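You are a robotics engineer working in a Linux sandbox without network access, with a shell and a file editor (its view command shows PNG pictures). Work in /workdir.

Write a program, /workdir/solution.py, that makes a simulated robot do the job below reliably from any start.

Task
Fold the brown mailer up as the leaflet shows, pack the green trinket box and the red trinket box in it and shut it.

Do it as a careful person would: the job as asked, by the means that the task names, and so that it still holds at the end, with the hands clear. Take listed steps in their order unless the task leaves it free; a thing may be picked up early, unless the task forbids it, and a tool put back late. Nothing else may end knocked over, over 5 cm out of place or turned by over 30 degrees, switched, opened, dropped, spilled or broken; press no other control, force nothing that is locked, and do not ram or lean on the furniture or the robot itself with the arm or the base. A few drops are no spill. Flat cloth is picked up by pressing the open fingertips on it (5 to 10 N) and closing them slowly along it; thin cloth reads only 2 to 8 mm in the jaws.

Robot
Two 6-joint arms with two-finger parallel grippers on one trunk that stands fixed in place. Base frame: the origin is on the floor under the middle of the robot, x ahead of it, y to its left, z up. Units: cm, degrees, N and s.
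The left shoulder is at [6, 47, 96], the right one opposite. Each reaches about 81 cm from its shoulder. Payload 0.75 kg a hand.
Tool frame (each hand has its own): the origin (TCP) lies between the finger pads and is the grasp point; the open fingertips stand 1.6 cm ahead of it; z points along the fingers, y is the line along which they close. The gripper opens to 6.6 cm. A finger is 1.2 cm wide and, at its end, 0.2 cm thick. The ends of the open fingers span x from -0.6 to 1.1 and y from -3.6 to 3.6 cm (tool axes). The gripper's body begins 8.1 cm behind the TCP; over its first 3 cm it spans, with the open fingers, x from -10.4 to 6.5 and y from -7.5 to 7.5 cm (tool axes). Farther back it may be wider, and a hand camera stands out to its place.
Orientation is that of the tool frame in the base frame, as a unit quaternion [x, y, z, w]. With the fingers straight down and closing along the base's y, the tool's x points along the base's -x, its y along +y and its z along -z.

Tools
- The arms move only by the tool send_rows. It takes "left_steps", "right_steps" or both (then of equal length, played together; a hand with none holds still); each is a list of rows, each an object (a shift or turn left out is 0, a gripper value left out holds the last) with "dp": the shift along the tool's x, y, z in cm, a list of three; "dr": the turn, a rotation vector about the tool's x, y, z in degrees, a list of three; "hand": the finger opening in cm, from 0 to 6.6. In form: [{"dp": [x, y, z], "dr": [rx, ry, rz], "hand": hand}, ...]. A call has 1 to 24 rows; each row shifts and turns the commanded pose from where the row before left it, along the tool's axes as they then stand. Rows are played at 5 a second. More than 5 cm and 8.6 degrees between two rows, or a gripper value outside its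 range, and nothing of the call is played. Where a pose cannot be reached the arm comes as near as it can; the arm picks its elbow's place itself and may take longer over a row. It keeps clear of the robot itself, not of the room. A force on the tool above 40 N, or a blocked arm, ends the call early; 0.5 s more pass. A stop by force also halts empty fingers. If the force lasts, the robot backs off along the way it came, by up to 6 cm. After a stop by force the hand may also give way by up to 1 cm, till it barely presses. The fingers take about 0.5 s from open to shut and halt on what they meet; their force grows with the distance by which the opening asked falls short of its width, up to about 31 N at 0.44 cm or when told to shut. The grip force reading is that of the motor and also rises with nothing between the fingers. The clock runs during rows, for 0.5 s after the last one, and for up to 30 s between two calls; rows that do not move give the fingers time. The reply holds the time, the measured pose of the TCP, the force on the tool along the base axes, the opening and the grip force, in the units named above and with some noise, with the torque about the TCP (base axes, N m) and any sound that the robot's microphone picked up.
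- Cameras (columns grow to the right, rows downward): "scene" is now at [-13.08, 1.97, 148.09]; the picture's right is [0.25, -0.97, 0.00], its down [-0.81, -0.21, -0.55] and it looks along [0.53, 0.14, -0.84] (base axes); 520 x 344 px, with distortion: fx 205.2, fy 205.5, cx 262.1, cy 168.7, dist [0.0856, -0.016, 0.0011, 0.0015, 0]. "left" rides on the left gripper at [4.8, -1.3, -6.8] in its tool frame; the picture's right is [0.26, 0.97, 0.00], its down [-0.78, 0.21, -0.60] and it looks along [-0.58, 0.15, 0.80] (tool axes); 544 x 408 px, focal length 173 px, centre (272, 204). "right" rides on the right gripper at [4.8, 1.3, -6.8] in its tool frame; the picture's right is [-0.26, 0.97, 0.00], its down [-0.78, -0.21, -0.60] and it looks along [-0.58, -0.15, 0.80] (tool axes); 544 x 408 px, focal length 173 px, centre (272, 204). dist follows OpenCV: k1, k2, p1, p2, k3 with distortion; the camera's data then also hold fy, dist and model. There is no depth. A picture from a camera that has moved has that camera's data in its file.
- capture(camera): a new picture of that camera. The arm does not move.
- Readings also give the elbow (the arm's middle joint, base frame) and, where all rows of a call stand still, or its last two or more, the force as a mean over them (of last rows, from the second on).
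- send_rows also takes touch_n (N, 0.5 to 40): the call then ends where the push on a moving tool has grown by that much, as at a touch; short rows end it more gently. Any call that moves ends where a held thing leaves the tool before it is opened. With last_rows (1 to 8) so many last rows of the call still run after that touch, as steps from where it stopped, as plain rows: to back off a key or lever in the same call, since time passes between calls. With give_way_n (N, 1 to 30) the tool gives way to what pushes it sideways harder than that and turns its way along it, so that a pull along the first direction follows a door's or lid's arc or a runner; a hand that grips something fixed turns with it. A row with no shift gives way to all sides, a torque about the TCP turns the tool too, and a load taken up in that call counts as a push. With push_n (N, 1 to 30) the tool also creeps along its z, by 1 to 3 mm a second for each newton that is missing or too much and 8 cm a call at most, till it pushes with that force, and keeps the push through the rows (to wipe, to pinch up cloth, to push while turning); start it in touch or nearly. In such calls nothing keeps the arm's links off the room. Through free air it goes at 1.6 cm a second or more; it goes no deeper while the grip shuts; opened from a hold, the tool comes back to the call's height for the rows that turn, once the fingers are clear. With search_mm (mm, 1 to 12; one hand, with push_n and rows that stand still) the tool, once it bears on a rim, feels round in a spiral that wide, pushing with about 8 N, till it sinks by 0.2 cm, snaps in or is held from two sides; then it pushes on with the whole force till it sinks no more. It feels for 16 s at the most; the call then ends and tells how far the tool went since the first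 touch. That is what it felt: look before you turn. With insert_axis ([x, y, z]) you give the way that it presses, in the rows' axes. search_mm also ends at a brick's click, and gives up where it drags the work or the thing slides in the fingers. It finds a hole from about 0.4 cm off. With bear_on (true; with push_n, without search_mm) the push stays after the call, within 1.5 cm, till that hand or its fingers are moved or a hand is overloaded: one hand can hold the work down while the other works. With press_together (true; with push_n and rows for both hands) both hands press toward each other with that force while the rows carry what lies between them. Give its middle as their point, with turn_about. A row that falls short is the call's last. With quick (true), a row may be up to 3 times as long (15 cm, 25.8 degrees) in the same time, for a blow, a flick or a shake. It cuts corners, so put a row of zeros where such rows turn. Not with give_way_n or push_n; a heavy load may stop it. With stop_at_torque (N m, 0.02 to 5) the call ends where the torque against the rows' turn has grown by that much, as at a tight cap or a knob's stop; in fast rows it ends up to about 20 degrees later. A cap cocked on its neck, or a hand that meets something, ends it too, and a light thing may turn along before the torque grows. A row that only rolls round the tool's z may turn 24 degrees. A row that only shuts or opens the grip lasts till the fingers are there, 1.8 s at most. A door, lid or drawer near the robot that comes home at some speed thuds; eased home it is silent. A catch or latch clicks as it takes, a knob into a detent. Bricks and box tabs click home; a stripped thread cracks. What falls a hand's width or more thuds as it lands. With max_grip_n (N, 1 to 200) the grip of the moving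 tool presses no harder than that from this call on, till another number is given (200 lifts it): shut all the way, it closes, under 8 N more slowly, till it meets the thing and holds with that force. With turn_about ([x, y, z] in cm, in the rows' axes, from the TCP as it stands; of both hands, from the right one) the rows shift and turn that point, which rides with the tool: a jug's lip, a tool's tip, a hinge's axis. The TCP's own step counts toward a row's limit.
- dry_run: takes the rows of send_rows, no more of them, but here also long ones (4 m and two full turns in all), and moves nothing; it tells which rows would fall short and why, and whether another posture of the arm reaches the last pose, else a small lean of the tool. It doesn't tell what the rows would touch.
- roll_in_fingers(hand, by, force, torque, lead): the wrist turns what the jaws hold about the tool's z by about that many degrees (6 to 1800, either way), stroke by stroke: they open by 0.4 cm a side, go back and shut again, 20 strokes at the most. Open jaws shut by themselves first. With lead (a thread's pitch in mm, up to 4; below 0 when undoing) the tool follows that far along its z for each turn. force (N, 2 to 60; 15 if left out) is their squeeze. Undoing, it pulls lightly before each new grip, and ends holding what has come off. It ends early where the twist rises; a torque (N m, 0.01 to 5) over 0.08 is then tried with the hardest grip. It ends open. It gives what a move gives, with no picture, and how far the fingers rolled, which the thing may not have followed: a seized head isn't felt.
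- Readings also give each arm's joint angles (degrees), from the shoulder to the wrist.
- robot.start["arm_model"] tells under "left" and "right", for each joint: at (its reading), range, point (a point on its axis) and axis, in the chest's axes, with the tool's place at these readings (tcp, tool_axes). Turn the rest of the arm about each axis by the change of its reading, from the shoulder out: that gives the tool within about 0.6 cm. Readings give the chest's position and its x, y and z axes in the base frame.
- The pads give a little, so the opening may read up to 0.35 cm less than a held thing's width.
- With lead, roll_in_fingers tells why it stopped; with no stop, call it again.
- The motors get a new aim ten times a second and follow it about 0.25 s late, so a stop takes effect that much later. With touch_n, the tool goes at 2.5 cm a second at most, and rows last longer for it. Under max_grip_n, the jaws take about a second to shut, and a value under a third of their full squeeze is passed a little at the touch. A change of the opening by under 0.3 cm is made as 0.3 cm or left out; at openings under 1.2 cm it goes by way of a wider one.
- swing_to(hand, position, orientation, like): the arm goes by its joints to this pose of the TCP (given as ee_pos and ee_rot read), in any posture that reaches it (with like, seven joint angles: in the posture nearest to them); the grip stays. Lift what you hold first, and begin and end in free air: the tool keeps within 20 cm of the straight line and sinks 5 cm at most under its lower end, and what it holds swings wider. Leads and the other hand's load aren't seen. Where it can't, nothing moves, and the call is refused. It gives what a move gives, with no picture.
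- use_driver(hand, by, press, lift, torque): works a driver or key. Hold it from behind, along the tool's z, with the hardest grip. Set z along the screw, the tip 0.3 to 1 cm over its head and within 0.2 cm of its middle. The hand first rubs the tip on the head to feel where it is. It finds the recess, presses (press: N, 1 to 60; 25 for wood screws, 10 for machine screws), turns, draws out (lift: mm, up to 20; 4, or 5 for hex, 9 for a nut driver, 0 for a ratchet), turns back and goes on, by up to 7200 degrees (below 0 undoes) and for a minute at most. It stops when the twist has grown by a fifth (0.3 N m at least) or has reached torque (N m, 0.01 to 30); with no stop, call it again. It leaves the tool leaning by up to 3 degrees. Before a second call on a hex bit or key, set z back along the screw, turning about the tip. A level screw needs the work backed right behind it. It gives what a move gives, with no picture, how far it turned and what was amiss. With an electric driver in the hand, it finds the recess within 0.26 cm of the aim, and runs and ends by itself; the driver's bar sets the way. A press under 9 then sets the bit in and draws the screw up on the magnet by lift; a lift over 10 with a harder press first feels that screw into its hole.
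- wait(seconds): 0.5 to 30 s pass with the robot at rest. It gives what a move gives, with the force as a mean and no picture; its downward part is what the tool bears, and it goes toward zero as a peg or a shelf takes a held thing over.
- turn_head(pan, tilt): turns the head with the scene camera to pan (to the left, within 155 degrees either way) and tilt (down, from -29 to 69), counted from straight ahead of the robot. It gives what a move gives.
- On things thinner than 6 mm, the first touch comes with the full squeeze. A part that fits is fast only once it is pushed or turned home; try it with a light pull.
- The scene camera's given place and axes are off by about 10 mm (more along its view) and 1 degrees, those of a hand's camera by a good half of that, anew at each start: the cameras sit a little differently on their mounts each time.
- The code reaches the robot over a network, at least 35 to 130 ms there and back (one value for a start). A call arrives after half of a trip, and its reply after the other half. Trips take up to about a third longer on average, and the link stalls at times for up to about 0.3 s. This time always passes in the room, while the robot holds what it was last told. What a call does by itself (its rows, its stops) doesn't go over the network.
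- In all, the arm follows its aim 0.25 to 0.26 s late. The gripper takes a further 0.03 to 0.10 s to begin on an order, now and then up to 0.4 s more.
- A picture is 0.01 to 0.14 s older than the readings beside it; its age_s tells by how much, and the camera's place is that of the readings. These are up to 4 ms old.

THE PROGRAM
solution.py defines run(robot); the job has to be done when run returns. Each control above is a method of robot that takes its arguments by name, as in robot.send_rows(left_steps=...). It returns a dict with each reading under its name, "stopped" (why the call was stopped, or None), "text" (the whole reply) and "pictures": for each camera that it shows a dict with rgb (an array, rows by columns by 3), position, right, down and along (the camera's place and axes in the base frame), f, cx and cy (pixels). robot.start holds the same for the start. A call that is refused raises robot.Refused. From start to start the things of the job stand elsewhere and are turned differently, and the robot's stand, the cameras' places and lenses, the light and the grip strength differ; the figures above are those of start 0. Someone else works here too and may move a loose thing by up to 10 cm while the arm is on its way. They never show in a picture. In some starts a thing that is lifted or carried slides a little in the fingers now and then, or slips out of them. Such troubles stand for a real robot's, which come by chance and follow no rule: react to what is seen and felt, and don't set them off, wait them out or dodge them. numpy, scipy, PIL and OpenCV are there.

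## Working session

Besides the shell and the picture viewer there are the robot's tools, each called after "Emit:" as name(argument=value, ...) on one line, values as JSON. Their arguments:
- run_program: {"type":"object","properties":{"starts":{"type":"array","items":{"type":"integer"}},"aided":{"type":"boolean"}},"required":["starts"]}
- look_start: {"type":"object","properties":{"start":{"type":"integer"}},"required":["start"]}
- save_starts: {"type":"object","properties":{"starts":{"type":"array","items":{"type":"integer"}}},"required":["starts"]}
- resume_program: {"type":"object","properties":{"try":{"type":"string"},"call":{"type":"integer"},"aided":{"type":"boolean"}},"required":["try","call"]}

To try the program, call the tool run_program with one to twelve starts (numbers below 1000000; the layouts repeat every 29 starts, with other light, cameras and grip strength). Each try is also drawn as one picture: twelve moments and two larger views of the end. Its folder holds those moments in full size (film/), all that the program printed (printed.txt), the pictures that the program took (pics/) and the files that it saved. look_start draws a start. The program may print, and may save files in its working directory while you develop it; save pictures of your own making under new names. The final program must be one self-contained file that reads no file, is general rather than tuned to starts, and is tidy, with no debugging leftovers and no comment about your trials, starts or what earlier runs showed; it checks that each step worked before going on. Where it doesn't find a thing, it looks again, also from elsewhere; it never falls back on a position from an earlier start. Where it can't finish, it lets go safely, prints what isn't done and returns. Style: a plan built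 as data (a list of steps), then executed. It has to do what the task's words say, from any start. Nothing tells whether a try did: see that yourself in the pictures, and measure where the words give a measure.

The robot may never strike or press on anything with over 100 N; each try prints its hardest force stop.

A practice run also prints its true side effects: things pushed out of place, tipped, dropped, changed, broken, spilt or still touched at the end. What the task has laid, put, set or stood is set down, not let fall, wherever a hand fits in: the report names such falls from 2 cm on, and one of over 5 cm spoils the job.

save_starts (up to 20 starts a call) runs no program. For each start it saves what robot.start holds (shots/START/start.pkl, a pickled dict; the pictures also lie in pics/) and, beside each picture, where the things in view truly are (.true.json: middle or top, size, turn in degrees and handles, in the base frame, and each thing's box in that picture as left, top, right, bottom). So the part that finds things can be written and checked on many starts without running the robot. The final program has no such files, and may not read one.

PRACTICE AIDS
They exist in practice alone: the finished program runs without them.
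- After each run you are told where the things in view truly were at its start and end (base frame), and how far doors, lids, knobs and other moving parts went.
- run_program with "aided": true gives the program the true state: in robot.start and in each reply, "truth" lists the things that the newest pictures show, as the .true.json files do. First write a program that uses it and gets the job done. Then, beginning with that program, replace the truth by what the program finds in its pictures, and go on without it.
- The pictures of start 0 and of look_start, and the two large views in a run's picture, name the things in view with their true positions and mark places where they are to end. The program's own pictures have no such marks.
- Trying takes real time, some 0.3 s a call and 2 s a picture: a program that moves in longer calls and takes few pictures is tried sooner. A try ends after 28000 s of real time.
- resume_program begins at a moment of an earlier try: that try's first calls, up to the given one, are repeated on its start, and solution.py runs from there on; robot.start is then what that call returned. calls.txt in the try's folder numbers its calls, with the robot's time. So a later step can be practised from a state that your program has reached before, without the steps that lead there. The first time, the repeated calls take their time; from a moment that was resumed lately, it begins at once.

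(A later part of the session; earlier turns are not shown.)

```bash
cd /workdir/v2; cat lid.py rec.py; cat ../b.py ../s.sh lib.py ed.py util.py
```

```text
def wing_options(rig, m, wing):
    shapes = [m.copy(**{wing: t}) for t in angles_to(m[wing], 172, 18)]
    turns = [(lean / 100, lambda R, shape, lean=lean: rot(lean * ramp(shape[wing], 0, 170) * np.cross(shape.axes(wing)[:, 2], UP)) @ R) for lean in (18, 32)]
    return round_options(rig, m, wing, (hand_of(wing) * 10.6, 18.9), shapes, turns, (0, 14, 28, 42))
def lid_holds(a, m, cloud, spots):
    """The jaws reach over the tuck flap, take the upright lid and press it down."""
    def make(x, R):
        p = m.at('L', x, 20.6)
        return [Mark(p - 7.5 * R[:, 2], R, 2.6, m, alone=True), Mark(p, R, 2.6, m, ('L', 'T'), alone=True), Mark(p, R, 0.3, cloud, ('L', 'T'))]
    for (cost, x), side, flip in itertools.product(spots, (0, 15, -15, 28, -28, 40, -40), (1, -1)):
        yield option(cost + (side / 40) ** 2, a, make, x, m.axes('L') @ rot([0, 0, side]) @ frame([0, -1, 0], y=[0, 0, flip]))
def plan_wing(rig, w, wing):
    spots = [(0.08 * x, -hand_of(wing) * x) for x in (0, 2, 4)]
    return choose_pair(rig, w, wing_options(rig, w.m, wing), lambda a, stroke: lid_holds(a, w.m, joined([k.m for k in stroke.marks]), spots))
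def fold_wing(rig, w, stroke, wing): push_round(rig, w, stroke, wing, lambda m: wing_options(rig, m, wing), 12)

TUCK_BEND = (0, 0), (5, 11), (8, 24), (8, 39), (8, 54), (8, 69), (8, 82), (19, 69), (31, 55), (43, 42), (30, 38), (17, 36)
def plan_tuck(rig, w):
    """The jaws take the tuck flap of the upright lid and bend it forward, then the lid a little."""
    m = w.m; shapes = [m.copy(L=max(lid, m['L']), T=max(flap, m['T'])) for lid, flap in TUCK_BEND]
    def make(x, side, flip):
        marks = []
        for i, shape in enumerate(shapes):
            R = shape.axes('T') @ rot([0, 0, side]) @ frame([0, -1, 0], y=[0, 0, flip]); p, crease = shape.at('T', x, 23.9), shape.at('T', x, 21.91)
            rest = m if i < 7 else m.copy(T=36, L=17 if i > 9 else m['L']); lid, flap = (moment(n, shape[n], rest[n]) for n in 'LT')
            _, y, z = (crease - shape.at('L', x, 10.94)) @ m.R; down = 8 * ramp(shape['L'], 60, 5); force = m.R @ [0, (flap - lid - down * y) / z, -down]
            marks.append(Mark(p, R, 0.3, shape, ('T',), wrench(force, moment=(flap - np.cross(p - crease, force) @ m.R[:, 0]) * m.R[:, 0])))
        first, last = marks[0], marks[-1]
        return [Mark(first.p - 5 * first.R[:, 2], first.R, 2.6, m), Mark(first.p, first.R, 2.6, m, ('T',)), *marks, Mark(last.p - 5 * last.R[:, 2], last.R, 2.6, last.m)]
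    return choose(w, [option(0.1 * abs(x) + (side / 50) ** 2, a, make, x, side, flip)
                      for a, x, side, flip in itertools.product(rig.arms, (0, 3, -3), (0, 10, -10, 20, -20, 35, -35, 50, -50, 60, -60), (1, -1))])
def fold_tuck(rig, w, stroke):
    a = stroke.arm; begin(rig, w, stroke); take(rig, a, stroke.marks[1]); trace(rig, a, 'grip', True)
    follow(rig, a, gripping(stroke.marks[2:-1]), 0); release(rig, a, 2.6, 5.5)

TUCK_SPOT, LID_SPOT = 25.1, 13.2
TUCK_IN = (0, 0, 2), (47, 72, 4), (50, 85, 5), (53, 97, 6), (57, 107, 7), (62, 111, 7), (67, 111, 7), (72, 109, 8)
def steering_force(m, shape, anchor=0.0):
    """The force of a fingertip on the tuck flap that holds it and the lid in that shape, while another presses on the lid."""
    return bending_force(m, shape, 'LT', shape.at('T', 0, TUCK_SPOT), np.array([(LID_SPOT - 10.94) * anchor, 0]), 0.05)
def closing_shapes(m):
    """The lid comes down under a force that is straight down; then the flap is turned in, with the anchor's force for each shape."""
    lowering = [m]
    for lid in np.linspace(m['L'], max(45, m['L'] + 3), 6)[1:]:
        tries = [m.copy(L=lid, T=t) for t in np.arange(m['T'], max(100, m['T'] + 1), 2)]
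        lowering.append(min(tries, key=lambda shape: abs(steering_force(m, shape) @ (m.R[:, 1] + 0.08 * UP))))
    half = lowering[-1]
    return lowering, [(m.copy(L=max(lid, half['L']), T=max(flap, half['T'])), force) for lid, flap, force in TUCK_IN]
def plan_lid(rig, w):
    """One fingertip on the tuck flap steers both it and the lid; the other hand bears on the lid near its crease, against that push."""
    m = w.m; lowering, tucking = closing_shapes(m)
    def steer(side, spin, first, last):
        marks = []
        for shape, anchor in [(shape, 0) for shape in lowering] + tucking[1:]:
            R = m.R @ rot([first + (last - first) * ramp(shape['L'] + shape['T'], 80, 170), 0, 0]) @ rot([0, side, 0]) @ frame(-UP, y=[1, 0, 0]) @ Rz(spin)
            touch = ('T', 'F') if shape['L'] > 65 else ('T',); alone = len(marks) < len(lowering) - 1
            marks.append(Mark(bearing(shape, 'T', 0, TUCK_SPOT, R), R, 0, shape, touch, steering_force(m, shape, anchor), alone))
        start, R = marks[0].p + UP, marks[0].R
        return [Mark(start - 3 * R[:, 2], R, 0, m, alone=True), Mark(start, R, 0, m, alone=True)] + marks
    def anchor(x, R):
        marks = [Mark(bearing(shape, 'L', x, LID_SPOT, R), R, 0, shape, ('L', 'B'), force * shape.axes('L') @ [0, 0.2 * ramp(shape['T'], 60, 85), 1]) for shape, force in tucking]
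        start = marks[0].p - 0.8 * unit(marks[0].load)
        return [Mark(start - 2.5 * R[:, 2], R, 0, marks[0].m), Mark(start, R, 0, marks[0].m)] + marks
    def anchors(a, stroke):
        for x, (lean, R) in itertools.product((0, 2, -2), attitudes((0, 14, 28, 42), 45)):
            effort = reach_cost(a, lowering[-1].at('L', x, LID_SPOT), m.R @ R)
            if effort < 3 and R[1, 2] < 0.15: yield option(0.15 * abs(x) + (lean / 45) ** 2, a, anchor, x, m.R @ R, counted=effort)
    return choose_pair(rig, w, [option((side / 45) ** 2 + (45 - last) / 30 + first / 30, a, steer, side, spin, first, last) for a, side, spin, (first, last)
                                in itertools.product(rig.arms, (0, 15, -15, 28, -28, 40, -40), range(0, 360, 45), ((0, 45), (0, 35), (10, 45)))], anchors)
def shut_lid(rig, w, stroke):
    m, a, marks, hold = w.m, stroke.arm, stroke.marks, stroke.hold; b, half = hold.arm, len(marks) - len(TUCK_IN)
    begin(rig, w, stroke); rig.move(a, [marks[1]], speed=1.5); rig.settle(a); extra = follow(rig, a, marks[2:half + 1], 1.5); w.m = marks[half].m
    approach(rig, w, hold); rig.move(b, [hold.marks[1]], speed=1.5); rig.settle(b); rig.move(b, [hold.marks[2]], speed=0.4); trace(rig, b, 'anchor', True)
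    follow(rig, a, marks[half + 1:], 3, extra, b, hold.marks[3:]); p, R = a.pose(); a.goal = a.q.copy(); clear = p - 1.5 * m.R[:, 1] + 0.5 * UP
    rig.play({a: rig.rows(a, [(clear, R), (clear - 4 * R[:, 2], R)], 1.0), b: [(b.goal, None, -9 * UP)]}); trace(rig, a, 'away', True)
    R = hold.marks[0].R; level = bearing(m.copy(L=90, T=90), 'L', 0, LID_SPOT, R)[2]
    rig.move(b, [(np.r_[b.pose()[0][:2], level], R, None, -20 * UP)], speed=0.2); trace(rig, b, 'press', True); withdraw(rig, b, 4 * UP)

import pickle, time, traceback, base64, sys
np.set_printoptions(precision=2, suppress=True, linewidth=200)
LOG = []; OUT = []; HEARD = []; WORLD = []; BASE = [0]; LOOKS = []; TRUTH = {}; SEEN = {}; T0 = time.time(); STATES = {}
RESUME = []; STOP = None; STEPS = [999]; DETAIL = True
def log(*a):
    if not OUT: OUT.append(open('out.txt', 'w', buffering=1))
    print(*a, file=OUT[0])
def record(rig, rep):
    HEARD.extend(l for l in rep.get('text', '').split('\n') if any(x in l.lower() for x in ('sound', 'hear', 'click', 'thud')))
    TRUTH.update({t['name']: dict(t, stamp=len(LOG)) for t in rep.get('truth', [])})
    LOG.append(({k: v for k, v in rep.items() if k not in ('text', 'pictures')}, {a.h: (a.q.copy(), getattr(a, 'goal', None)) for a in rig.arms}))
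def save_log():
    log('END calls %d real %.0f s cpu %.0f s' % (len(LOG), time.time() - T0, time.process_time())); pickle.dump(LOG, open('log.pkl', 'wb')); pickle.dump(LOOKS, open('looks.pkl', 'wb')); pickle.dump(STATES, open('states.pkl', 'wb'))
SHORT = {'front wall': 'F', 'back wall': 'B', 'lid': 'L', 'tuck flap': 'T'}
for _s in ('left', 'right'):
    for _n, _a in [('front ear', 'fe'), ('back ear', 'be'), ('outer wall', 'o'), ('wall top', 't'), ('inner wall', 'i'), ('lid wing', 'w')]:
        SHORT[_s + ' ' + _n] = _s[0] + _a
def angles(full=False):
    T = {t['name'].replace('brown mailer', '').strip() or 'floor': t for t in TRUTH.values()}
    new = {SHORT[n]: t['now'] for n, t in sorted(T.items()) if n in SHORT and abs(t['now'] - (0 if full else SEEN.get(SHORT[n], 0))) > (2.4 if full else 1.4)}; SEEN.update(new)
    s = ' '.join('%s=%.0f' % x for x in new.items())
    if 'floor' in T:
        f = T['floor']; x = np.r_[f['centre'][:2], f['yaw'] / 8, f['tilt'] / 8]
        if full or abs(x - SEEN.get('floor', 0)).max() > 0.12: SEEN['floor'] = x; s += ' |%s %.0f' % (fmt(f['centre'][:2]), f['yaw']) + (' t%d' % f['tilt'] if f['tilt'] else '')
    return s
def fmt(v, k=1): return ' '.join('%.*f' % (k, round(x, k) + 0.0) for x in v)
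def trace(rig, a, tag='', shoot=False):
    if not DETAIL and not shoot: return
    ACTED[0] = len(LOG)
    m = WORLD[0].m; p, R = a.pose(); g, G = a.pose(a.goal); o = m.pos * [1, 1, 0] + TABLE_Z * UP
    log('    %s %s%d [%s] e[%s] F[%s] o%.1f g%.0f' % (tag, a.h[0], BASE[0] + len(LOG) - 1, fmt((p - o) @ m.R), fmt((p - g) @ m.R * 10, 0), fmt(a.force @ m.R, 0), a.opening, a.squeeze), angles(), *HEARD); HEARD.clear()
def plain(m): return m.pos.copy(), m.R.copy(), m.ang.copy()
def state_of(rig, w):
    return pickle.dumps(([{k: getattr(a, k) for k in ('zero', 'base', 'tip', 'cam_p', 'cam_R', 'sag', 'side', 'load', 'goal', 'planted', 'cmd')} for a in rig.arms], rig.head, dict(w.__dict__, m=plain(w.m)), [plain(x) for x in LAST]))
def checkpoint(rig, w): STATES[BASE[0] + len(LOG) - 1] = state_of(rig, w)
def resumed(robot):
    if RESUME: robot.start = robot.wait(seconds=0.5)
def restore(rig, w):
    WORLD[:] = [w]
    if not RESUME: return False
    states = [(c, pickle.loads(base64.b64decode(x))) for c, x in RESUME]
    call, (arms, rig.head, d, last) = min(states, key=lambda s: sum(abs(x['goal'] - a.q).sum() for a, x in zip(rig.arms, s[1][0])))
    BASE[0] = call + 1; w.__dict__.update(d); w.m = Mailer(*d['m']); LAST[:] = [Mailer(*x) for x in last]; w.tries.clear()
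    for a, x in zip(rig.arms, arms): a.__dict__.update(x)
    rig.picture('scene')
    return True
def stop_here(step, w):
    STEPS[0] -= 1
    return STEPS[0] <= 0 or STOP and STOP in step.what and step.done(w)
def pack_view(v):
    return dict(png=cv2.imencode('.png', v.rgb)[1], f=v.f, c=v.c, dist=v.dist, eye=v.eye.copy(), axes=v.axes.copy(), info=v.info, hidden=cv2.imencode('.png', v.hidden)[1], h=v.arm and v.arm.h)
def unpack_view(d):
    v = View(dict(rgb=cv2.imdecode(d['png'], 1), f=d['f'][0], fy=d['f'][1], cx=d['c'][0] + 0.5, cy=d['c'][1] + 0.5, dist=d['dist']), d['eye'], d['axes']); v.info = d['info']; v.hidden = cv2.imdecode(d['hidden'], 0); v.arm = d['h']; v.classify()
    return v
LAST = []; ACTED = [0]
def truth_prior(w, since):
    fresh = [t for t in TRUTH.values() if t['stamp'] >= since]; base = LAST[0].copy() if LAST else w.m.copy(); base.ang = w.m.ang.copy()
    t = true_mailer(fresh, base); m = (LAST[1] if LAST else w.m).copy(); m.ang = t.ang.copy()
    if LAST: m.pos = m.pos + m.R @ LAST[0].R.T @ (t.pos - LAST[0].pos); m.R = t.R @ LAST[0].R.T @ m.R
    return t, m, [SHORT[n] for n in (x['name'].replace('brown mailer', '').strip() for x in fresh) if n in SHORT]
def watched(rig, w, views, doubt, kind, work):
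    entry = dict(kind=kind, call=BASE[0] + len(LOG) - 1, views=[pack_view(v) for v in views], m=plain(w.m), doubt=doubt, truth=dict(TRUTH), things=dict(w.things), packed=set(w.packed), edge=w.edge); LOOKS.append(entry)
    before = w.m; ok = work(); entry['got'] = entry['best'] = plain(w.m)
    if kind == 'still': return ok
    if not TRUTH:
        log('  =>' if kind == 'look' else '    glance', *['%s=%.0f' % (n, w.m[n]) for n in NAMES[1:] if (abs(w.m[n]) > 3 if kind == 'look' else abs(w.m[n] - before[n]) > 3)], '|%s %.0f' % (fmt(w.m.pos[:2]), w.m.yaw), [int(v.support) for v in views]); return ok
    t, prior, fresh = truth_prior(w, ACTED[0] + 2 if kind == 'look' else len(LOG) - 5); d = w.m.ang - prior.ang; off = np.r_[(w.m.pos - prior.pos)[:2], w.m.yaw - prior.yaw]; entry['fresh'] = fresh
    wrong = abs(d).max() > 12 or abs(off * [1, 1, 0.25]).max() > 0.8; support = [int(v.support) for v in views]
    if wrong:
        m = fit(prior, views, {'*': 1.5})[0]; m.ang = (m.ang + prior.ang) / 2; w.m = Mailer(m.pos, Rz(m.yaw), m.ang); ok = True
    entry['best'] = w.m.pos.copy(), w.m.R.copy(), prior.ang
    if kind == 'look': LAST[:] = t, w.m.copy()
    log('  =>' if kind == 'look' else '    glance', angles(kind == 'look'), '| fit', fmt(off), support, *['%s%+.0f' % (n, x) for n, x in zip(NAMES, d) if abs(x) > 3], 'OVERRIDE' * int(wrong))
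    return ok
def spot_trinket(rig, w, name, views):
    t = TRUTH[name + ' trinket box']; A = LAST[1].R @ LAST[0].R.T; c = LAST[1].pos + A @ (np.array(t['centre']) - LAST[0].pos); c[2] = t['centre'][2]
    LOOKS.append(dict(kind='trinket', name=name, call=BASE[0] + len(LOG) - 1, views=[pack_view(v) for v in views], m=plain(w.m), truth=dict(TRUTH), things=dict(w.things), best=(c, t['yaw'] + yaw_of(A))))
    score, top, yaw = find_trinket(views[0], name, c + TRINKET[2] * UP, 3); err = top - c - TRINKET[2] * UP; dy = (yaw - t['yaw'] - yaw_of(A) + 90) % 180 - 90
    log('    trinket', name, '%.2f err [%s] %.0f' % (score, fmt(err), dy), 'in mailer', fmt((c - w.m.pos) @ w.m.R), '%.0f' % ((t['yaw'] + yaw_of(A) - w.m.yaw + 90) % 180 - 90), 'tilt', t.get('tilt'))
    w.things[name] = (top - TRINKET[2] * UP, Rz(yaw), TRINKET) if np.linalg.norm(err) < 1.2 and abs(dy) < 8 else (c, A @ Rz(t['yaw']), TRINKET)
def overlay(v, m, k=2):
    im = cv2.resize(v.rgb, None, fx=k, fy=k, interpolation=cv2.INTER_CUBIC)
    ix, u, n, behind = outline(v, m.frames())
    for p, bh in zip(u, behind): cv2.circle(im, tuple(np.round((p + .5) * k - .5).astype(int).tolist()), 1, (0, 0, 255) if bh else (255, 0, 0), -1)
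    return im
def true_mailer(truth, m=None):
    T = {t['name'].replace('brown mailer', '').strip() or 'floor': t for t in truth}
    m = Mailer([0, 0, 0], np.eye(3)) if m is None else m.copy()
    if 'floor' in T: m.pos = np.r_[T['floor']['centre'][:2], TABLE_Z + THICK / 2]; m.R = Rz(T['floor']['yaw'])
    for n, t in T.items():
        if n in SHORT: m[SHORT[n]] = t['now']
    if 'floor' in T and T['floor']['tilt'] == 0:
        fl = [(np.array(t['centre'][:2]), n) for n, t in T.items() if n in SHORT and not np.any(abs(m.ang[LINEAGE[IDX[SHORT[n]]]]) > 1)]
        if len(fl) > 3:
            CEN = dict(F=(0, -8.3), B=(0, 8.3), L=(0, 16.44), T=(0, 24.2), rfe=(10.46, -8.17), rbe=(10.46, 8.17), ro=(11, 0), rt=(13.98, 0), ri=(16.9, 0), rw=(9.13, 16.55))
            CEN.update({'l' + k[1:]: (-x, y) for k, (x, y) in list(CEN.items()) if k[0] == 'r'})
            A = np.array([complex(*CEN[SHORT[n]]) for p, n in fl] + [0]); B = np.array([complex(*p) for p, n in fl] + [complex(*m.pos[:2])])
            r = ((B - B.mean()) * np.conj(A - A.mean())).sum(); r /= abs(r); c = B.mean() - r * A.mean()
            m.pos[:2] = c.real, c.imag; m.R = Rz(np.degrees(np.angle(r)))
    return m
def describe(w, s):
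    m = w.m; k = s.marks[1]; h = s.hold
    log('  plan', s.arm.h, 'cost %.1f gap %.2f z[%s] x[%s]' % (s.cost, s.gap, fmt(k.R[:, 2] @ m.R), fmt(k.R[:, 0] @ m.R)), 'hold [%s] z[%s]' % (fmt((h.marks[-1].p - m.pos) @ m.R), fmt(h.marks[-1].R[:, 2] @ m.R)) if h else '')
def why(w, options, other=None, top=3):
    out = []; fails = {}
    for cost, a, make, counted in options:
        marks = make(); qs = joints_for(a, marks)
        if not qs:
            for i, k in enumerate(marks):
                q = a.solve(k.p, k.R); bad = 'far' if q is None else ','.join('q%d' % j for j in range(6) if not LIMITS[j, 0] <= q[j] <= LIMITS[j, 1])
                if bad: fails[a.h[0] + str(i) + bad] = fails.get(a.h[0] + str(i) + bad, 0) + 1; break
            continue
        P = [Posture(a, q, k.opening) for k, q in zip(marks, qs)]
        G = [(g, i, n) for i, (k, p) in enumerate(zip(marks, P)) for n, g in zip(['table', 'card'] + list(w.things), w.gaps(p, cloud_of(k.m), k.touch))] + [(p.apart(other), i, 'other') for i, (k, p) in enumerate(zip(marks, P)) if other and not k.alone]
        g, i, n = min(G)
        if n == 'card':
            k = marks[i]; X, own = cloud_of(k.m); f, b = hand_gaps((X - k.p) @ k.R, k.opening); f = np.where([NAMES[j] in k.touch for j in own], 9, f - 0.4); b = b - 0.7
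            n = ('finger-' + NAMES[own[f.argmin()]]) if f.min() < b.min() else 'body-' + NAMES[own[b.argmin()]]
        out.append((-min(g, 0.3) * 10 + cost - counted + max(map(strain, qs)), '%s c%.1f s%.1f gap %.2f mark %d %s z[%s] x[%s] last z[%s]' % (a.h, cost - counted, max(map(strain, qs)), g, i, n, fmt(marks[1].R[:, 2] @ w.m.R), fmt(marks[1].R[:, 0] @ w.m.R), fmt(marks[-1].R[:, 2] @ w.m.R))))
    log('  ', len(out), 'reachable;', str(fails)[:100])
    for _, s in sorted(out)[:top]: log('   ', s)
# usage: b.py [RUN:CALL ...] [stop=text] [extra=file] [detail=0] [steps=n]     RUN like 049_start4 or 49/4
import sys,pickle,base64,glob,py_compile
args=[a for a in sys.argv[1:] if '=' not in a]; kw=dict(a.split('=',1) for a in sys.argv[1:] if '=' in a)
src=''.join(open(f'/workdir/v2/{f}.py').read() for f in open('/workdir/v2/PARTS').read().split())
for a in args:
    run,c=a.split(':'); run='%03d_start%s'%(int(run.split('/')[0]),run.split('/')[1]) if '/' in run else run
    S=pickle.load(open(f'/workdir/runs/{run}/states.pkl','rb')); call=max(k for k in S if k<=int(c)); src+='RESUME.append((%d, %r))\n'%(call,base64.b64encode(S[call])); print('resume',run,'at call',call)
if 'stop' in kw: src+='STOP = %r\n'%kw['stop']
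if 'steps' in kw: src+='STEPS = [%s]\n'%kw['steps']
if 'detail' in kw: src+='DETAIL = %s\n'%kw['detail']
if 'extra' in kw: src+=open('/workdir/v2/'+kw['extra']).read()
open('/workdir/solution.py','w').write(src); py_compile.compile('/workdir/solution.py',doraise=True)
#!/bin/bash
# summary of runs: s.sh 052
for d in /workdir/runs/$1*; do echo "--- $(basename $d)"; grep -E "^##|=>|TROUBLE|NOROOM|GIVE|END|STOP|MOVED|Error|OVERRIDE|mis |trinket|place" $d/out.txt | sed -E 's/ +/ /g; s/^## //; s/\| fit/|/' | awk '/^ ?=>/{print prev $0; prev=""; next} /^[a-z].* [0-9]+$/{if(prev)print prev; n=split($0,a," "); prev=a[n]" "a[1]" "a[3]" "a[4]; next} {if(prev)print prev; prev=""; print}' | cut -c1-${2:-190}; done
import sys,time; sys.path.insert(0,'/workdir/v2')
from util import *
for f in open('/workdir/v2/PARTS').read().split():
    try: src=open(f'/workdir/v2/{f}.py').read()
    except FileNotFoundError: continue
    exec(compile(src,f'/workdir/v2/{f}.py','exec'))
OUT.append(sys.stdout)
def sub(f, a, b, n=1):
    p='/workdir/v2/'+f+'.py'; s=open(p).read()
    assert s.count(a)>=1, ('missing', f, a[:60])
    assert n==0 or s.count(a)==n, ('count', s.count(a), f, a[:60])
    open(p,'w').write(s.replace(a,b))
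def func(f, name, text):
    """replace a top-level def"""
    import re
    p='/workdir/v2/'+f+'.py'; L=open(p).read().split('\n'); i=[k for k,l in enumerate(L) if l.startswith('def %s('%name) or l.startswith('class %s'%name+':') or l.startswith('class %s('%name)]; assert len(i)==1,(name,i); i=i[0]; j=i+1
    while j<len(L) and (L[j].startswith(' ') or L[j]=='' and j+1<len(L) and L[j+1].startswith(' ')): j+=1
    L[i:j]=text.strip('\n').split('\n') if text.strip() else []; open(p,'w').write('\n'.join(L))
import pickle,json,numpy as np,cv2
from PIL import Image
def load(s): return pickle.load(open(f'/workdir/shots/{s}/start.pkl','rb'))
def truth(s):
    T={}
    for c in ['scene','left','right']:
        for t in json.load(open(f'/workdir/shots/{s}/pics/000_{c}.true.json'))['things']: T[t['name']]=t
    return T
def proj(p,X):
    X=np.asarray(X,float)-p['position']; x=X@p['right'];y=X@p['down'];z=X@p['along']
    z=np.where(z>1e-3,z,1e-3);x=x/z;y=y/z
    if 'dist' in p:
        k1,k2,p1,p2,k3=p['dist']; r=x*x+y*y; f=1+k1*r+k2*r*r+k3*r**3
        f=np.where(r>4,100,f)
        x,y=x*f+2*p1*x*y+p2*(r+2*x*x),y*f+p1*(r+2*y*y)+2*p2*x*y
    return np.stack([p['cx']+p['f']*x,p['cy']+p.get('fy',p['f'])*y],-1)
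def top(p,z,x0,x1,y0,y1,s):
    X,Y=np.meshgrid(np.arange(x1,x0,-1/s),np.arange(y1,y0,-1/s),indexing='ij')
    uv=proj(p,np.stack([X,Y,0*X+z],-1)).astype(np.float32)
    return cv2.remap(p['rgb'],uv[...,0],uv[...,1],cv2.INTER_LINEAR)
import glob
def rundir(n): return glob.glob(f'/workdir/runs/{n[0]:03d}_start{n[1]}' if isinstance(n,tuple) else f'/workdir/runs/{int(n):03d}_*')[0]
def tile(ims,cols,scale=1,out='/workdir/view/a.png'):
    h=max(i.shape[0] for i in ims); w=max(i.shape[1] for i in ims)
    rows=(len(ims)+cols-1)//cols; W=np.zeros((rows*h,cols*w,3),np.uint8)
    for k,i in enumerate(ims): W[k//cols*h:k//cols*h+i.shape[0],k%cols*w:k%cols*w+i.shape[1]]=i[...,:3]
    if scale!=1: W=cv2.resize(W,None,fx=scale,fy=scale,interpolation=cv2.INTER_CUBIC if scale>1 else cv2.INTER_AREA)
    Image.fromarray(W).save(out)
def rpic(f):
    p={k:(np.array(v) if isinstance(v,list) else v) for k,v in json.load(open(f[:-4]+'.json')).items()}; p['rgb']=np.array(Image.open(f).convert('RGB')); p['name']=f.split('/')[-1][:-4]; return p
def pics(n): return [rpic(f) for f in sorted(glob.glob(rundir(n)+'/pics/*.png'))]
def gam(im,g=0.6): return (255*(im/255.)**g).astype(np.uint8)

def shots(n,tag=None):
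    out=[];last=None
    for t,rep,cmd in pickle.load(open(rundir(n)+'/log.pkl','rb')):
        if 'left_ee_pos' in rep: last=rep
        for c,p in rep.get('pictures',{}).items():
            if tag is None or t==tag: out.append(dict(p,cam=c,rep=last,tag=t,truth=rep.get('truth')))
    return out
```

```bash
cd /workdir/v2; cat vision.py calib.py scene.py
```

```text
TABLE_HUE = np.array([-0.33, 0.08], np.float32)
FINGER = np.array([[1.491, 1.47, -1.5], [0.863, 0.174, 1.516], [0.863, 0, 1.516], [-0.096, 0, 1.491], [-1.675, 0.429, -3.0]])
def sample(img, uv):
    uv = np.asarray(uv, np.float32); flat = uv.reshape(-1, uv.shape[-2], 2) if uv.ndim > 2 else uv[None]
    out = cv2.remap(img, flat[..., 0], flat[..., 1], cv2.INTER_LINEAR, borderMode=cv2.BORDER_REPLICATE)
    return out.reshape(uv.shape[:-1] + img.shape[2:])
def ramp(x, a, b): return np.clip((x - a) / (b - a), 0, 1)
def chroma(rgb):
    g = np.log(cv2.GaussianBlur(rgb.astype(np.float32), (0, 0), 0.7) + 4)
    return np.dstack([g[..., 0] - g[..., 1], g[..., 1] - g[..., 2]])

class View:
    """A picture with the place of its camera."""
    def __init__(s, pic, eye, axes):
        s.rgb = pic['rgb']; s.eye = np.array(eye, float); s.axes = np.array(axes, float)
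        s.f = np.array([pic['f'], pic.get('fy', pic['f'])]); s.c = np.array([pic['cx'], pic['cy']]) - 0.5
        s.dist = pic.get('dist'); s.eye0, s.axes0 = s.eye.copy(), s.axes.copy()
        s.info = np.diag(1 / np.array([1.5] * 3 + [4.0] * 3) ** 2)
        s.img = cv2.GaussianBlur(s.rgb.astype(np.float32), (0, 0), 0.5); s.hidden = np.zeros(s.rgb.shape[:2], np.uint8)
    def project(s, X):
        x = (np.asarray(X) - s.eye) @ s.axes; u = x[..., :2] / np.maximum(x[..., 2:], 0.05)
        if s.dist is not None:
            k1, k2, p1, p2, k3 = s.dist; a, b = u[..., 0], u[..., 1]; r = np.minimum(a * a + b * b, 3.0); k = 1 + r * (k1 + r * (k2 + r * k3))
            u = np.stack([a * k + 2 * p1 * a * b + p2 * (r + 2 * a * a), b * k + p1 * (r + 2 * b * b) + 2 * p2 * a * b], -1)
        return s.c + s.f * u
    def classify(s):
        """How much each pixel looks like card, like something behind it, like the green table; the table gives the white balance."""
        c = chroma(s.rgb); s.lum = lum = s.img.mean(-1); seen = 1.0 - s.hidden; table = (c[..., 0] < -0.18) & (lum > 30) & (s.hidden == 0)
        s.hue = c = c - (np.median(c[table], 0) - TABLE_HUE if table.sum() > 500 else 0); s.bright = np.percentile(lum[table], 80) if table.sum() > 500 else 120.0
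        card = ramp(c[..., 0], 0.0, 0.1) * ramp(c[..., 1], 0.05, 0.14) * ramp(c[..., 0], 0.7, 0.55) * ramp(lum, 8, 16)
        green = ramp(c[..., 0], -0.1, -0.22) * ramp(c[..., 1], -0.12, -0.04) * ramp(lum, 8, 14)
        pale = ramp(lum / s.bright, 0.55, 0.75) * ramp(c[..., 0], 0.1, 0.04)
        s.kind = (np.dstack([card, np.maximum(green, pale), green]) * seen[..., None]).astype(np.float32)
    def inside(s, u, margin=4):
        h, w = s.rgb.shape[:2]
        return (u[..., 0] > margin) & (u[..., 0] < w - 1 - margin) & (u[..., 1] > margin) & (u[..., 1] < h - 1 - margin)

def rim_points(frames, ix):
    R, t = frames[:2]; k = RIM_OWNER[ix]
    return np.einsum('nij,nj->ni', R[k], RIM[ix]) + t[k]
def outline(v, frames):
    """The card's visible contour: rim numbers, pixels, outward normals and whether more card lies behind."""
    R = frames[0][RIM_OWNER]; X = rim_points(frames, slice(None)); d = X - v.eye; z = d @ v.axes[:, 2]
    out = np.einsum('nij,nj->ni', R, RIM_OUT); up = R[:, :, 2] * RIM_FACE[:, None]; u = v.project(X)
    ix = np.flatnonzero(((d * out).sum(1) * (d * up).sum(1) < 0) & (z > 1.5) & v.inside(u))
    X, d, z, u, out, up = X[ix], d[ix], z[ix], u[ix], out[ix], up[ix]
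    tang = np.cross(up, out); side = np.cross(d, tang); side /= np.linalg.norm(side, axis=1)[:, None] + 1e-9
    side *= np.sign((side * (out + up)).sum(1))[:, None]
    t2 = v.project(X + 0.02 * tang) - u; length = np.linalg.norm(t2, axis=1) + 1e-9; n = np.c_[t2[:, 1], -t2[:, 0]] / length[:, None]
    n *= np.sign((n * (v.project(X + 0.02 * side) - u)).sum(1))[:, None]
    px = (z / v.f[0])[:, None]; rays = np.vstack([d, d + side * px * 2.5])
    depth, panel = cast(frames, v.eye, rays); m = len(ix); dist = np.linalg.norm(d, axis=1)
    gap = (depth[m:] - 1) * dist; behind = np.isfinite(gap)
    ok = ((depth[:m] - 1) * dist > -0.25) & (gap > 0.7) & (length > 0.04)
    return ix[ok], u[ok], n[ok], behind[ok]
def edge_scores(v, u, n, behind, reach):
    """How much each place along the normals n through the pixels u looks like an edge of the card, and the colours there."""
    s = np.arange(-reach - 3, reach + 4.0); P = u[:, None] + n[:, None] * s[:, None]; t = np.c_[-n[:, 1], n[:, 0]][:, None]
    rgb = sum(sample(v.img, P + k * t) for k in (-1.2, 0, 1.2)) / 3; kind = sample(v.kind, P) * v.inside(P, 0)[..., None]
    before = lambda a: (a[:, 1:-5] + a[:, 2:-4]) / 2; after = lambda a: (a[:, 4:-2] + a[:, 5:-1]) / 2
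    card, back = kind[..., 0], kind[..., 1]; lum = np.log(rgb.mean(-1) + 6)
    step = abs(after(lum) - before(lum)); both = np.minimum(before(card), after(card))
    score = np.where(behind[:, None], both * step / (step + 0.1), before(card) * after(back))
    return score * (1 - 0.4 * (s[3:-3] / (reach + 0.5)) ** 2), rgb
def find_edges(v, frames, reach, inner=True, skip=None):
    """The card's edges near the model's contour: rim numbers, pixels, normals and weights."""
    ix, u, n, behind = outline(v, frames); keep = (inner | ~behind) & (True if skip is None else ~skip[RIM_OWNER[ix]])
    ix, u, n, behind = ix[keep], u[keep], n[keep], behind[keep]
    if len(ix) == 0: return ix, u, n, np.zeros(0)
    score, rgb = edge_scores(v, u, n, behind, reach); k = score.argmax(1); i = np.arange(len(k))
    win = rgb[i[:, None], k[:, None] + np.arange(7)]; dc = win[:, 5:].mean(1) - win[:, :2].mean(1)
    g = np.maximum((np.diff(win, axis=1) * dc[:, None]).sum(-1), 0); g = np.maximum(g - 0.15 * g.max(1, keepdims=True), 0)
    off = k - reach + (g * (np.arange(6) - 2.5)).sum(1) / (g.sum(1) + 1e-6)
    w = np.where(behind, 0.3, 1) * ramp(score[i, k], 0.25, 0.6); ok = w > 0
    return ix[ok], (u + n * off[:, None])[ok], n[ok], w[ok]

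def fit(m, views, spread, reaches=(12, 8, 5, 3, 3), move=(1.0, 3.0), lift=(0.02, 0.1), inner=True, skip=None):
    """Fit the mailer and the cameras' places to the edges in the views. Returns the mailer and its covariance."""
    m0, m = m, m.copy(); n = len(NAMES); size = 5 + n + 6 * len(views); deg = math.pi / 180
    sd = np.r_[move[0], move[0], lift[0], lift[1], lift[1], move[1], [spread.get(k, spread.get('*', 0.01)) for k in NAMES[1:]]]
    for reach in reaches:
        frames = m.frames(); found = [find_edges(v, frames, reach, inner and reach < 9, skip) for v in views]
        for it in range(3):
            frames = m.frames(); H = np.zeros((size, size)); g = np.zeros(size); own = np.arange(5 + n)
            H[own, own] = 1 / sd ** 2; g[own] = np.r_[m.pos - m0.pos, rv(m.R @ m0.R.T), (m.ang - m0.ang)[1:]] / sd ** 2
            for j, (v, (ix, target, normal, w)) in enumerate(zip(views, found)):
                cam = 5 + n + 6 * j + np.arange(6); H[np.ix_(cam, cam)] += v.info
                g[cam] += v.info @ np.r_[v.eye - v.eye0, rv(v.axes @ v.axes0.T)]
                v.support = 0.0; v.hits = np.zeros(n)
                if len(ix) == 0: continue
                X = rim_points(frames, ix); u = v.project(X); r = ((u - target) * normal).sum(1)
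                G = np.stack([((v.project(X + 0.01 * e) - u) * normal).sum(1) * 100 for e in np.eye(3)], 1)
                hinge = (np.cross(X[:, None] - frames[3][None, 1:], G[:, None]) * frames[2][None, 1:]).sum(-1) * LINEAGE[RIM_OWNER[ix], 1:]
                J = np.c_[G, np.cross(X - m.pos, G) * deg, hinge * deg, -G, -np.cross(X - v.eye, G) * deg]
                scale = max(0.8, reach / 3.5); W = w / (1 + (r / scale) ** 2) ** 2 / (1.2 * scale ** 0.5) ** 2
                both = np.r_[own, cam]; H[np.ix_(both, both)] += J.T @ (J * W[:, None]); g[both] += J.T @ (W * r)
                v.hits = np.bincount(RIM_OWNER[ix], w * (abs(r) < 1.2), n); v.support = float(v.hits.sum())
            d = -np.linalg.solve(H, g)
            m.pos += d[:3]; m.R = rot(d[3:6]) @ m.R; m.ang[1:] += d[6:5 + n]
            for v, e in zip(views, d[5 + n:].reshape(-1, 6)):
                v.eye = v.eye + e[:3]; v.axes = rot(e[3:]) @ v.axes
    return m, np.linalg.inv(H)

def finger_pixels(h, mount, X, view):
    x = (X - CAM_P[h] - mount[:3]) @ (rot(mount[3:]) @ CAM_R[h]); return view.c + view.f * x[..., :2] / x[..., 2:]
def finger_edges(h, mount, opening, view):
    U, N = [], []
    for side in (1, -1):
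        P = (FINGER + [0, opening / 2, 0]) * [1, side, 1]
        for i, t in ((0, np.linspace(0.06, 0.94, 14)), (2, np.linspace(0.25, 0.75, 5)), (3, np.linspace(0.06, 0.94, 18))):
            u = finger_pixels(h, mount, P[i] + (P[i + 1] - P[i]) * t[:, None], view); d = unit(u[-1] - u[0])
            U.append(u); N.append(np.tile(np.array([-d[1], d[0]]) * side, (len(t), 1)))
    return np.vstack(U), np.vstack(N)
def finger_mask(a, view, opening):
    mask = np.zeros(view.rgb.shape[:2], np.uint8)
    body = np.vstack([FINGER, [[1.5, 0.3, -1.5], [2.3, 0.5, -3.2], [2.3, 2.2, -3.2], [-1.9, 2.2, -4.4], [-1.9, 0.6, -4.4], [2.4, 0.6, -5.8], [2.4, 2.2, -5.8]]])
    for side in (1, -1):
        x = ((body + [0, opening / 2, 0]) * [1, side, 1] - a.cam_p) @ a.cam_R; u = view.c + view.f * x[:, :2] / np.maximum(x[:, 2:], 0.4)
        for part in (u[:6], u[[0, 4, 5, 6, 7, 8, 9, 10, 11]]): cv2.fillConvexPoly(mask, cv2.convexHull(np.round(part).astype(np.int32)), 1)
    return cv2.dilate(mask, np.ones((3, 3), np.uint8))
def find_mount(a, shots):
    """Where the camera sits on the hand, from the fingers' outline. shots: [(opening, view)]."""
    view = shots[0][1]; groups = {}
    for opening, v in shots: groups.setdefault(round(opening), []).append((opening, v.rgb))
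    images = [(np.mean([o for o, _ in g]), np.max([im for _, im in g], 0).astype(np.float32).mean(-1)) for g in groups.values()]
    mount, rng = np.zeros(6), np.random.default_rng(0); sd = np.array([0.55, 0.55, 0.6, 0.45, 0.45, 0.45])
    for width, spread, count in ((5, 1.0, 700), (3, 0.3, 250), (1.5, 0.1, 200)):
        soft = [(o, cv2.GaussianBlur(np.log(g + 10), (0, 0), width * 0.7)) for o, g in images]
        def score(x):
            edges = [(g, *finger_edges(a.h, x, o, view)) for o, g in soft]
            return sum(np.clip(sample(g, U + N * width) - sample(g, U - N * width), -1, 1).sum() for g, U, N in edges)
        best = score(mount)
        for i in range(count):
            x = rng.normal(size=6) * sd * spread if spread == 1 and i < 400 else mount + rng.normal(size=6) * sd * spread * 0.3
            if score(x) > best: best, mount = score(x), x
    for reach in (7, 5, 3, 3):
        found, t = [], np.arange(-reach, reach + 0.01, 0.25)
        for o, g in images:
            U, N = finger_edges(a.h, mount, o, view); line = sample(cv2.GaussianBlur(g, (0, 0), 0.6), U[:, None] + N[:, None] * t[:, None])
            d = line[:, 4:] - line[:, :-4]; top = d.max(1, keepdims=True)
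            w = np.maximum(d - 0.6 * top, 0) * (abs(np.arange(d.shape[1]) - d.argmax(1)[:, None]) < 6)
            found.append((o, U + N * ((w * t[2:-2]).sum(1) / (w.sum(1) + 1e-9))[:, None], N, ramp(top[:, 0], 5, 20)))
        miss = lambda x: np.concatenate([((finger_edges(a.h, x, o, view)[0] - T) * N).sum(1) * w for o, T, N, w in found] + [0.3 * x / sd])
        for _ in range(3):
            r = miss(mount); J = np.array([(miss(mount + 1e-3 * e) - r) * 1e3 for e in np.eye(6)]).T
            w = 1 / (1 + (r * 5 / reach) ** 2); w[-6:] = 1; mount = mount - np.linalg.solve(J.T @ (J * w[:, None]), J.T @ (w * r))
    a.cam_p, a.cam_R = CAM_P[a.h] + mount[:3], rot(mount[3:]) @ CAM_R[a.h]
    log('mount', a.h, fmt(mount, 2), '%.2f' % np.median(abs(r)))
    return np.median(abs(r)) < 0.6

def calibrate(rig, m, views):
    """Joint offsets of both arms and the flat blank's place, from views of it."""
    n = 12; sd = np.r_[5.0, 5, 10, np.tile([2.0, 1.2, 1.5, 3.5, 3, 2.5] + [0.1] * 3 + [0.06] * 3, 2)]; x = np.zeros(3 + 2 * n); m0 = m.copy()
    def apply(x):
        for a, y in zip(rig.arms, x[3:].reshape(2, n)): a.zero, a.base, a.tip = y[:6], y[6:9], TIP + y[9:]
        return Mailer(m0.pos + [x[0], x[1], 0], Rz(x[2]) @ m0.R)
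    for reaches, sure in (((36, 26, 18, 12, 8, 5, 3), (1.5, 4.0)), ((14, 9, 6, 4, 3), (0.7, 1.5)), ((5, 3, 3), (0.7, 1.5))):
        seen = []
        for v in views:
            v.eye0, v.axes0 = v.eye, v.axes = v.arm.camera(v.q); v.info = np.diag(1 / np.repeat(sure, 3) ** 2)
            C = fit(m, [v], {}, reaches, (1e-3, 1e-3), (1e-3, 1e-3), False)[1][-6:, -6:]
            if v.support > 30: seen.append((v, (v.eye - m.pos) @ m.R, m.R.T @ v.axes, np.linalg.cholesky(np.linalg.inv(4 * C + np.diag(np.repeat([0.05, 0.1], 3) ** 2))).T))
        def miss(x):
            mm = apply(x); out = []
            for v, eye, axes, W in seen:
                e, A = v.arm.camera(v.q); out.append(W @ np.r_[e - mm.pos - mm.R @ eye, rv(A @ (mm.R @ axes).T)])
            return np.array(out).reshape(-1, 6)
        for it in range(8):
            r = miss(x); J = np.array([(miss(x + 1e-2 * e) - r).ravel() * 100 for e in np.eye(len(x))]).T
            size = np.linalg.norm(r, axis=1); w = np.repeat(1 / (1 + (size / max(3.0, 1.5 * np.median(size))) ** 2) ** 2, 6)
            x = x - np.linalg.solve(J.T @ (J * w[:, None]) + np.diag(1 / sd ** 2), J.T @ (w * r.ravel()) + x / sd ** 2)
        m = apply(x)
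    log('cal', fmt(size), [int(v.support) for v in views]); log('cal', fmt(x[:3]), '|', fmt(x[3:9]), '|', fmt(x[15:21]))
    return m, [sum(v.arm is a and e < 5 for (v, *_), e in zip(seen, size)) for a in rig.arms]

def from_above(v, image, centre, yaw, half, cell=0.5, height=TABLE_Z):
    """The image laid out on a level plane, and the place of each of its cells."""
    u = np.arange(-half, half + 0.01, cell); X = np.r_[centre[:2], height] + np.dstack([*np.meshgrid(u, u), 0 * np.add.outer(u, u)]) @ Rz(yaw).T
    uv = v.project(X); seen = v.inside(uv, 0) & ((X - v.eye) @ v.axes[:, 2] > 1)
    return sample(image.astype(np.float32), uv) * (seen[..., None] if image.ndim == 3 else seen), X
def draw(polygons, shape):
    mask = np.zeros(shape, np.uint8)
    for P in polygons: cv2.fillPoly(mask, [np.round(np.clip(P, -4000, 4000) * 8).astype(np.int32)], 1, shift=3)
    return mask
def corners(m):
    """The outline of each panel."""
    R, t = m.frames()[:2]; return [np.c_[PANELS[n][3], np.zeros(len(PANELS[n][3]))] @ R[k].T + t[k] for k, n in enumerate(NAMES)]
def search(views, centre, reach, size, cell, yaws, rate):
    """The place near centre, on its level, and the yaw at which a pattern fits best: (score, place, yaw). views: [(view, images)].

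    rate(yaw, shadow, mean) gives a view's score at every place. shadow(polygons) is the mask that its camera casts from
    them on that level; mean(k, mask) is the mean of its image k under that."""
    n = round(size / cell); best = -np.inf, centre, 0
    maps = [[from_above(v, im, centre, 0, (round(reach / cell) + n) * cell, cell, centre[2]) for im in images] for v, images in views]
    def shadow(eye, polygons):
        return draw([(eye + (P - eye) * (centre[2] - eye[2]) / np.minimum(P[:, 2:] - eye[2], -1) - centre)[:, :2] / cell + n for P in polygons], (2 * n + 1,) * 2)
    def mean(own, k, mask): return cv2.matchTemplate(own[k][0], (mask / max(mask.sum(), 1)).astype(np.float32), cv2.TM_CCORR)
    for yaw in yaws:
        score = sum(rate(yaw, functools.partial(shadow, v.eye), functools.partial(mean, own)) for (v, _), own in zip(views, maps)) / len(views)
        i, j = np.unravel_index(score.argmax(), score.shape)
        if score[i, j] > best[0]: best = float(score[i, j]), maps[0][0][1][i + n, j + n], yaw
    return best
def around(mask, cells): return cv2.dilate(mask, cv2.getStructuringElement(cv2.MORPH_ELLIPSE, (2 * cells + 1,) * 2)) - mask
def rectangle(centre, yaw, x, y, y0=0.0, z=0.0): return centre + np.array([[-x, y0 - y, z], [x, y0 - y, z], [x, y0 + y, z], [-x, y0 + y, z]]) @ Rz(yaw).T
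def find_mailer(views, m, reach, turns):
    """The mailer, slid and turned so that it covers the card in the pictures, and how well it does."""
    def rate(turn, shadow, mean):
        inside = shadow(corners(Mailer(m.pos, Rz(turn) @ m.R, m.ang))); return mean(0, inside) - mean(0, around(inside, 3))
    score, pos, turn = search([(v, [v.kind[..., 0] - v.kind[..., 1]]) for v in views], m.pos, reach, 36, 0.5, turns, rate)
    return score, Mailer(pos, Rz(turn) @ m.R, m.ang)
def find_trinket(v, colour, near, reach):
    """A trinket box by its coloured lid with the white ribbon: (score, middle of its top, yaw)."""
    red, yellow = v.hue[..., 0], v.hue[..., 1]
    lid = ramp(red, 0.38, 0.56) * ramp(yellow, 0.42, 0.3) if colour == 'red' else ramp(red, -0.12, -0.25) * (0.4 + 0.6 * ramp(yellow, 0.09, 0.15))
    images = [lid * ramp(v.lum, 8, 14) * (1 - v.hidden), np.log(v.img.min(-1) + 8), v.kind[..., 0]]; found = 0, near, 0; x, y = TRINKET[:2]
    for cell, reach, turns in ((0.3, reach, range(0, 180, 9)), (0.1, 1.0, range(-8, 9, 2))):
        _, centre, first = found
        def rate(yaw, shadow, mean):
            top, low = rectangle(centre, yaw, x, y), rectangle(centre, yaw, x, y, z=-1.1); stripe = lambda y0, width: shadow([rectangle(centre, yaw, x - 0.3, width, y0)])
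            inside = shadow([top] + [np.array([top[k - 1], top[k], low[k], low[k - 1]]) for k in range(4)]); ribbon = stripe(0, 0.15)
            ridge = mean(1, ribbon) - np.maximum(mean(1, stripe(1.1, 0.2)), mean(1, stripe(-1.1, 0.2)))
            return mean(0, inside * (1 - stripe(0, 0.6))) - 0.8 * mean(0, around(inside, round(0.6 / cell))) + np.tanh(ridge / 0.4) * (1 - mean(2, ribbon) * (colour != 'red'))
        found = search([(v, images)], centre, reach, 7, cell, [first + t for t in turns], rate)
    return found
def find_board(v, m, near):
    """The pale board that the trinket boxes stand on: (score, middle of its top, yaw)."""
    mailer = draw([v.project(P) for P in corners(m)], v.lum.shape); evidence = (v.kind[..., 0] - v.kind[..., 2]) * (1 - mailer - around(mailer, 2)); centre = np.r_[near[:2], TABLE_Z + 0.6]
    def rate(yaw, shadow, mean):
        inside = shadow([rectangle(centre, yaw, *BOARD[:2])]); return mean(0, around(1 - inside, 3)) - mean(0, around(inside, 3))
    return search([(v, [evidence])], centre, 16, 12, 0.4, range(0, 180, 4), rate)
def find_table_edge(v, near):
    """The table's edge on the robot's side: a point on it and the level normal that leads onto the table."""
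    green, X = from_above(v, v.kind[..., 2] * ramp(v.lum, 20, 30), near, 0, 62); solid = cv2.morphologyEx((green > 0.5).astype(np.uint8), cv2.MORPH_OPEN, np.ones((3, 3), np.uint8))
    _, part, stats, _ = cv2.connectedComponentsWithStats(solid); top = X[(stats[part, cv2.CC_STAT_AREA] > 40) & (solid > 0)]
    def side(azimuth):
        normal = Rz(azimuth)[:, 0]; depth = top @ normal; return (depth < depth.min() + 1).sum(), top[depth.argmin()], normal
    return max(map(side, range(15, 80)), key=lambda s: s[0])[1:]
def find_leaflet(v, near):
    """The leaflet's slanting board as a box, from where its white foot meets the green table."""
    white = ramp(v.lum / v.bright, 0.85, 1.1) * ramp(v.hue[..., 0], -0.2, -0.1) * ramp(v.hue[..., 1], 0.2, 0.12); best = (0, None, None)
    for yaw in range(-85, -5, 2):
        (G, X), (W, _) = (from_above(v, im, near, yaw, 62) for im in (v.kind[..., 2], white))
        edge = np.roll(np.maximum(G, np.roll(G, 2, 0)), 1, 0) * np.roll(W, -1, 0)
        score = cv2.blur(edge, (84, 1)); d = X - np.r_[near[:2], TABLE_Z]; score *= (np.linalg.norm(d, axis=2) < 48) & (d @ Rz(yaw)[:, 1] > 5)
        k = np.unravel_index(score.argmax(), score.shape)
        if score[k] > best[0]: best = score[k], X[k], yaw
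    if best[0] < 0.25: return None
    x, back, _ = Rz(best[2]).T; up = back * sind(30) + UP * cosd(30); n = np.cross(x, up)
    return best[1] + up * 16 - n * 8, np.column_stack([x, up, n]), np.array([23.0, 16, 8])
```

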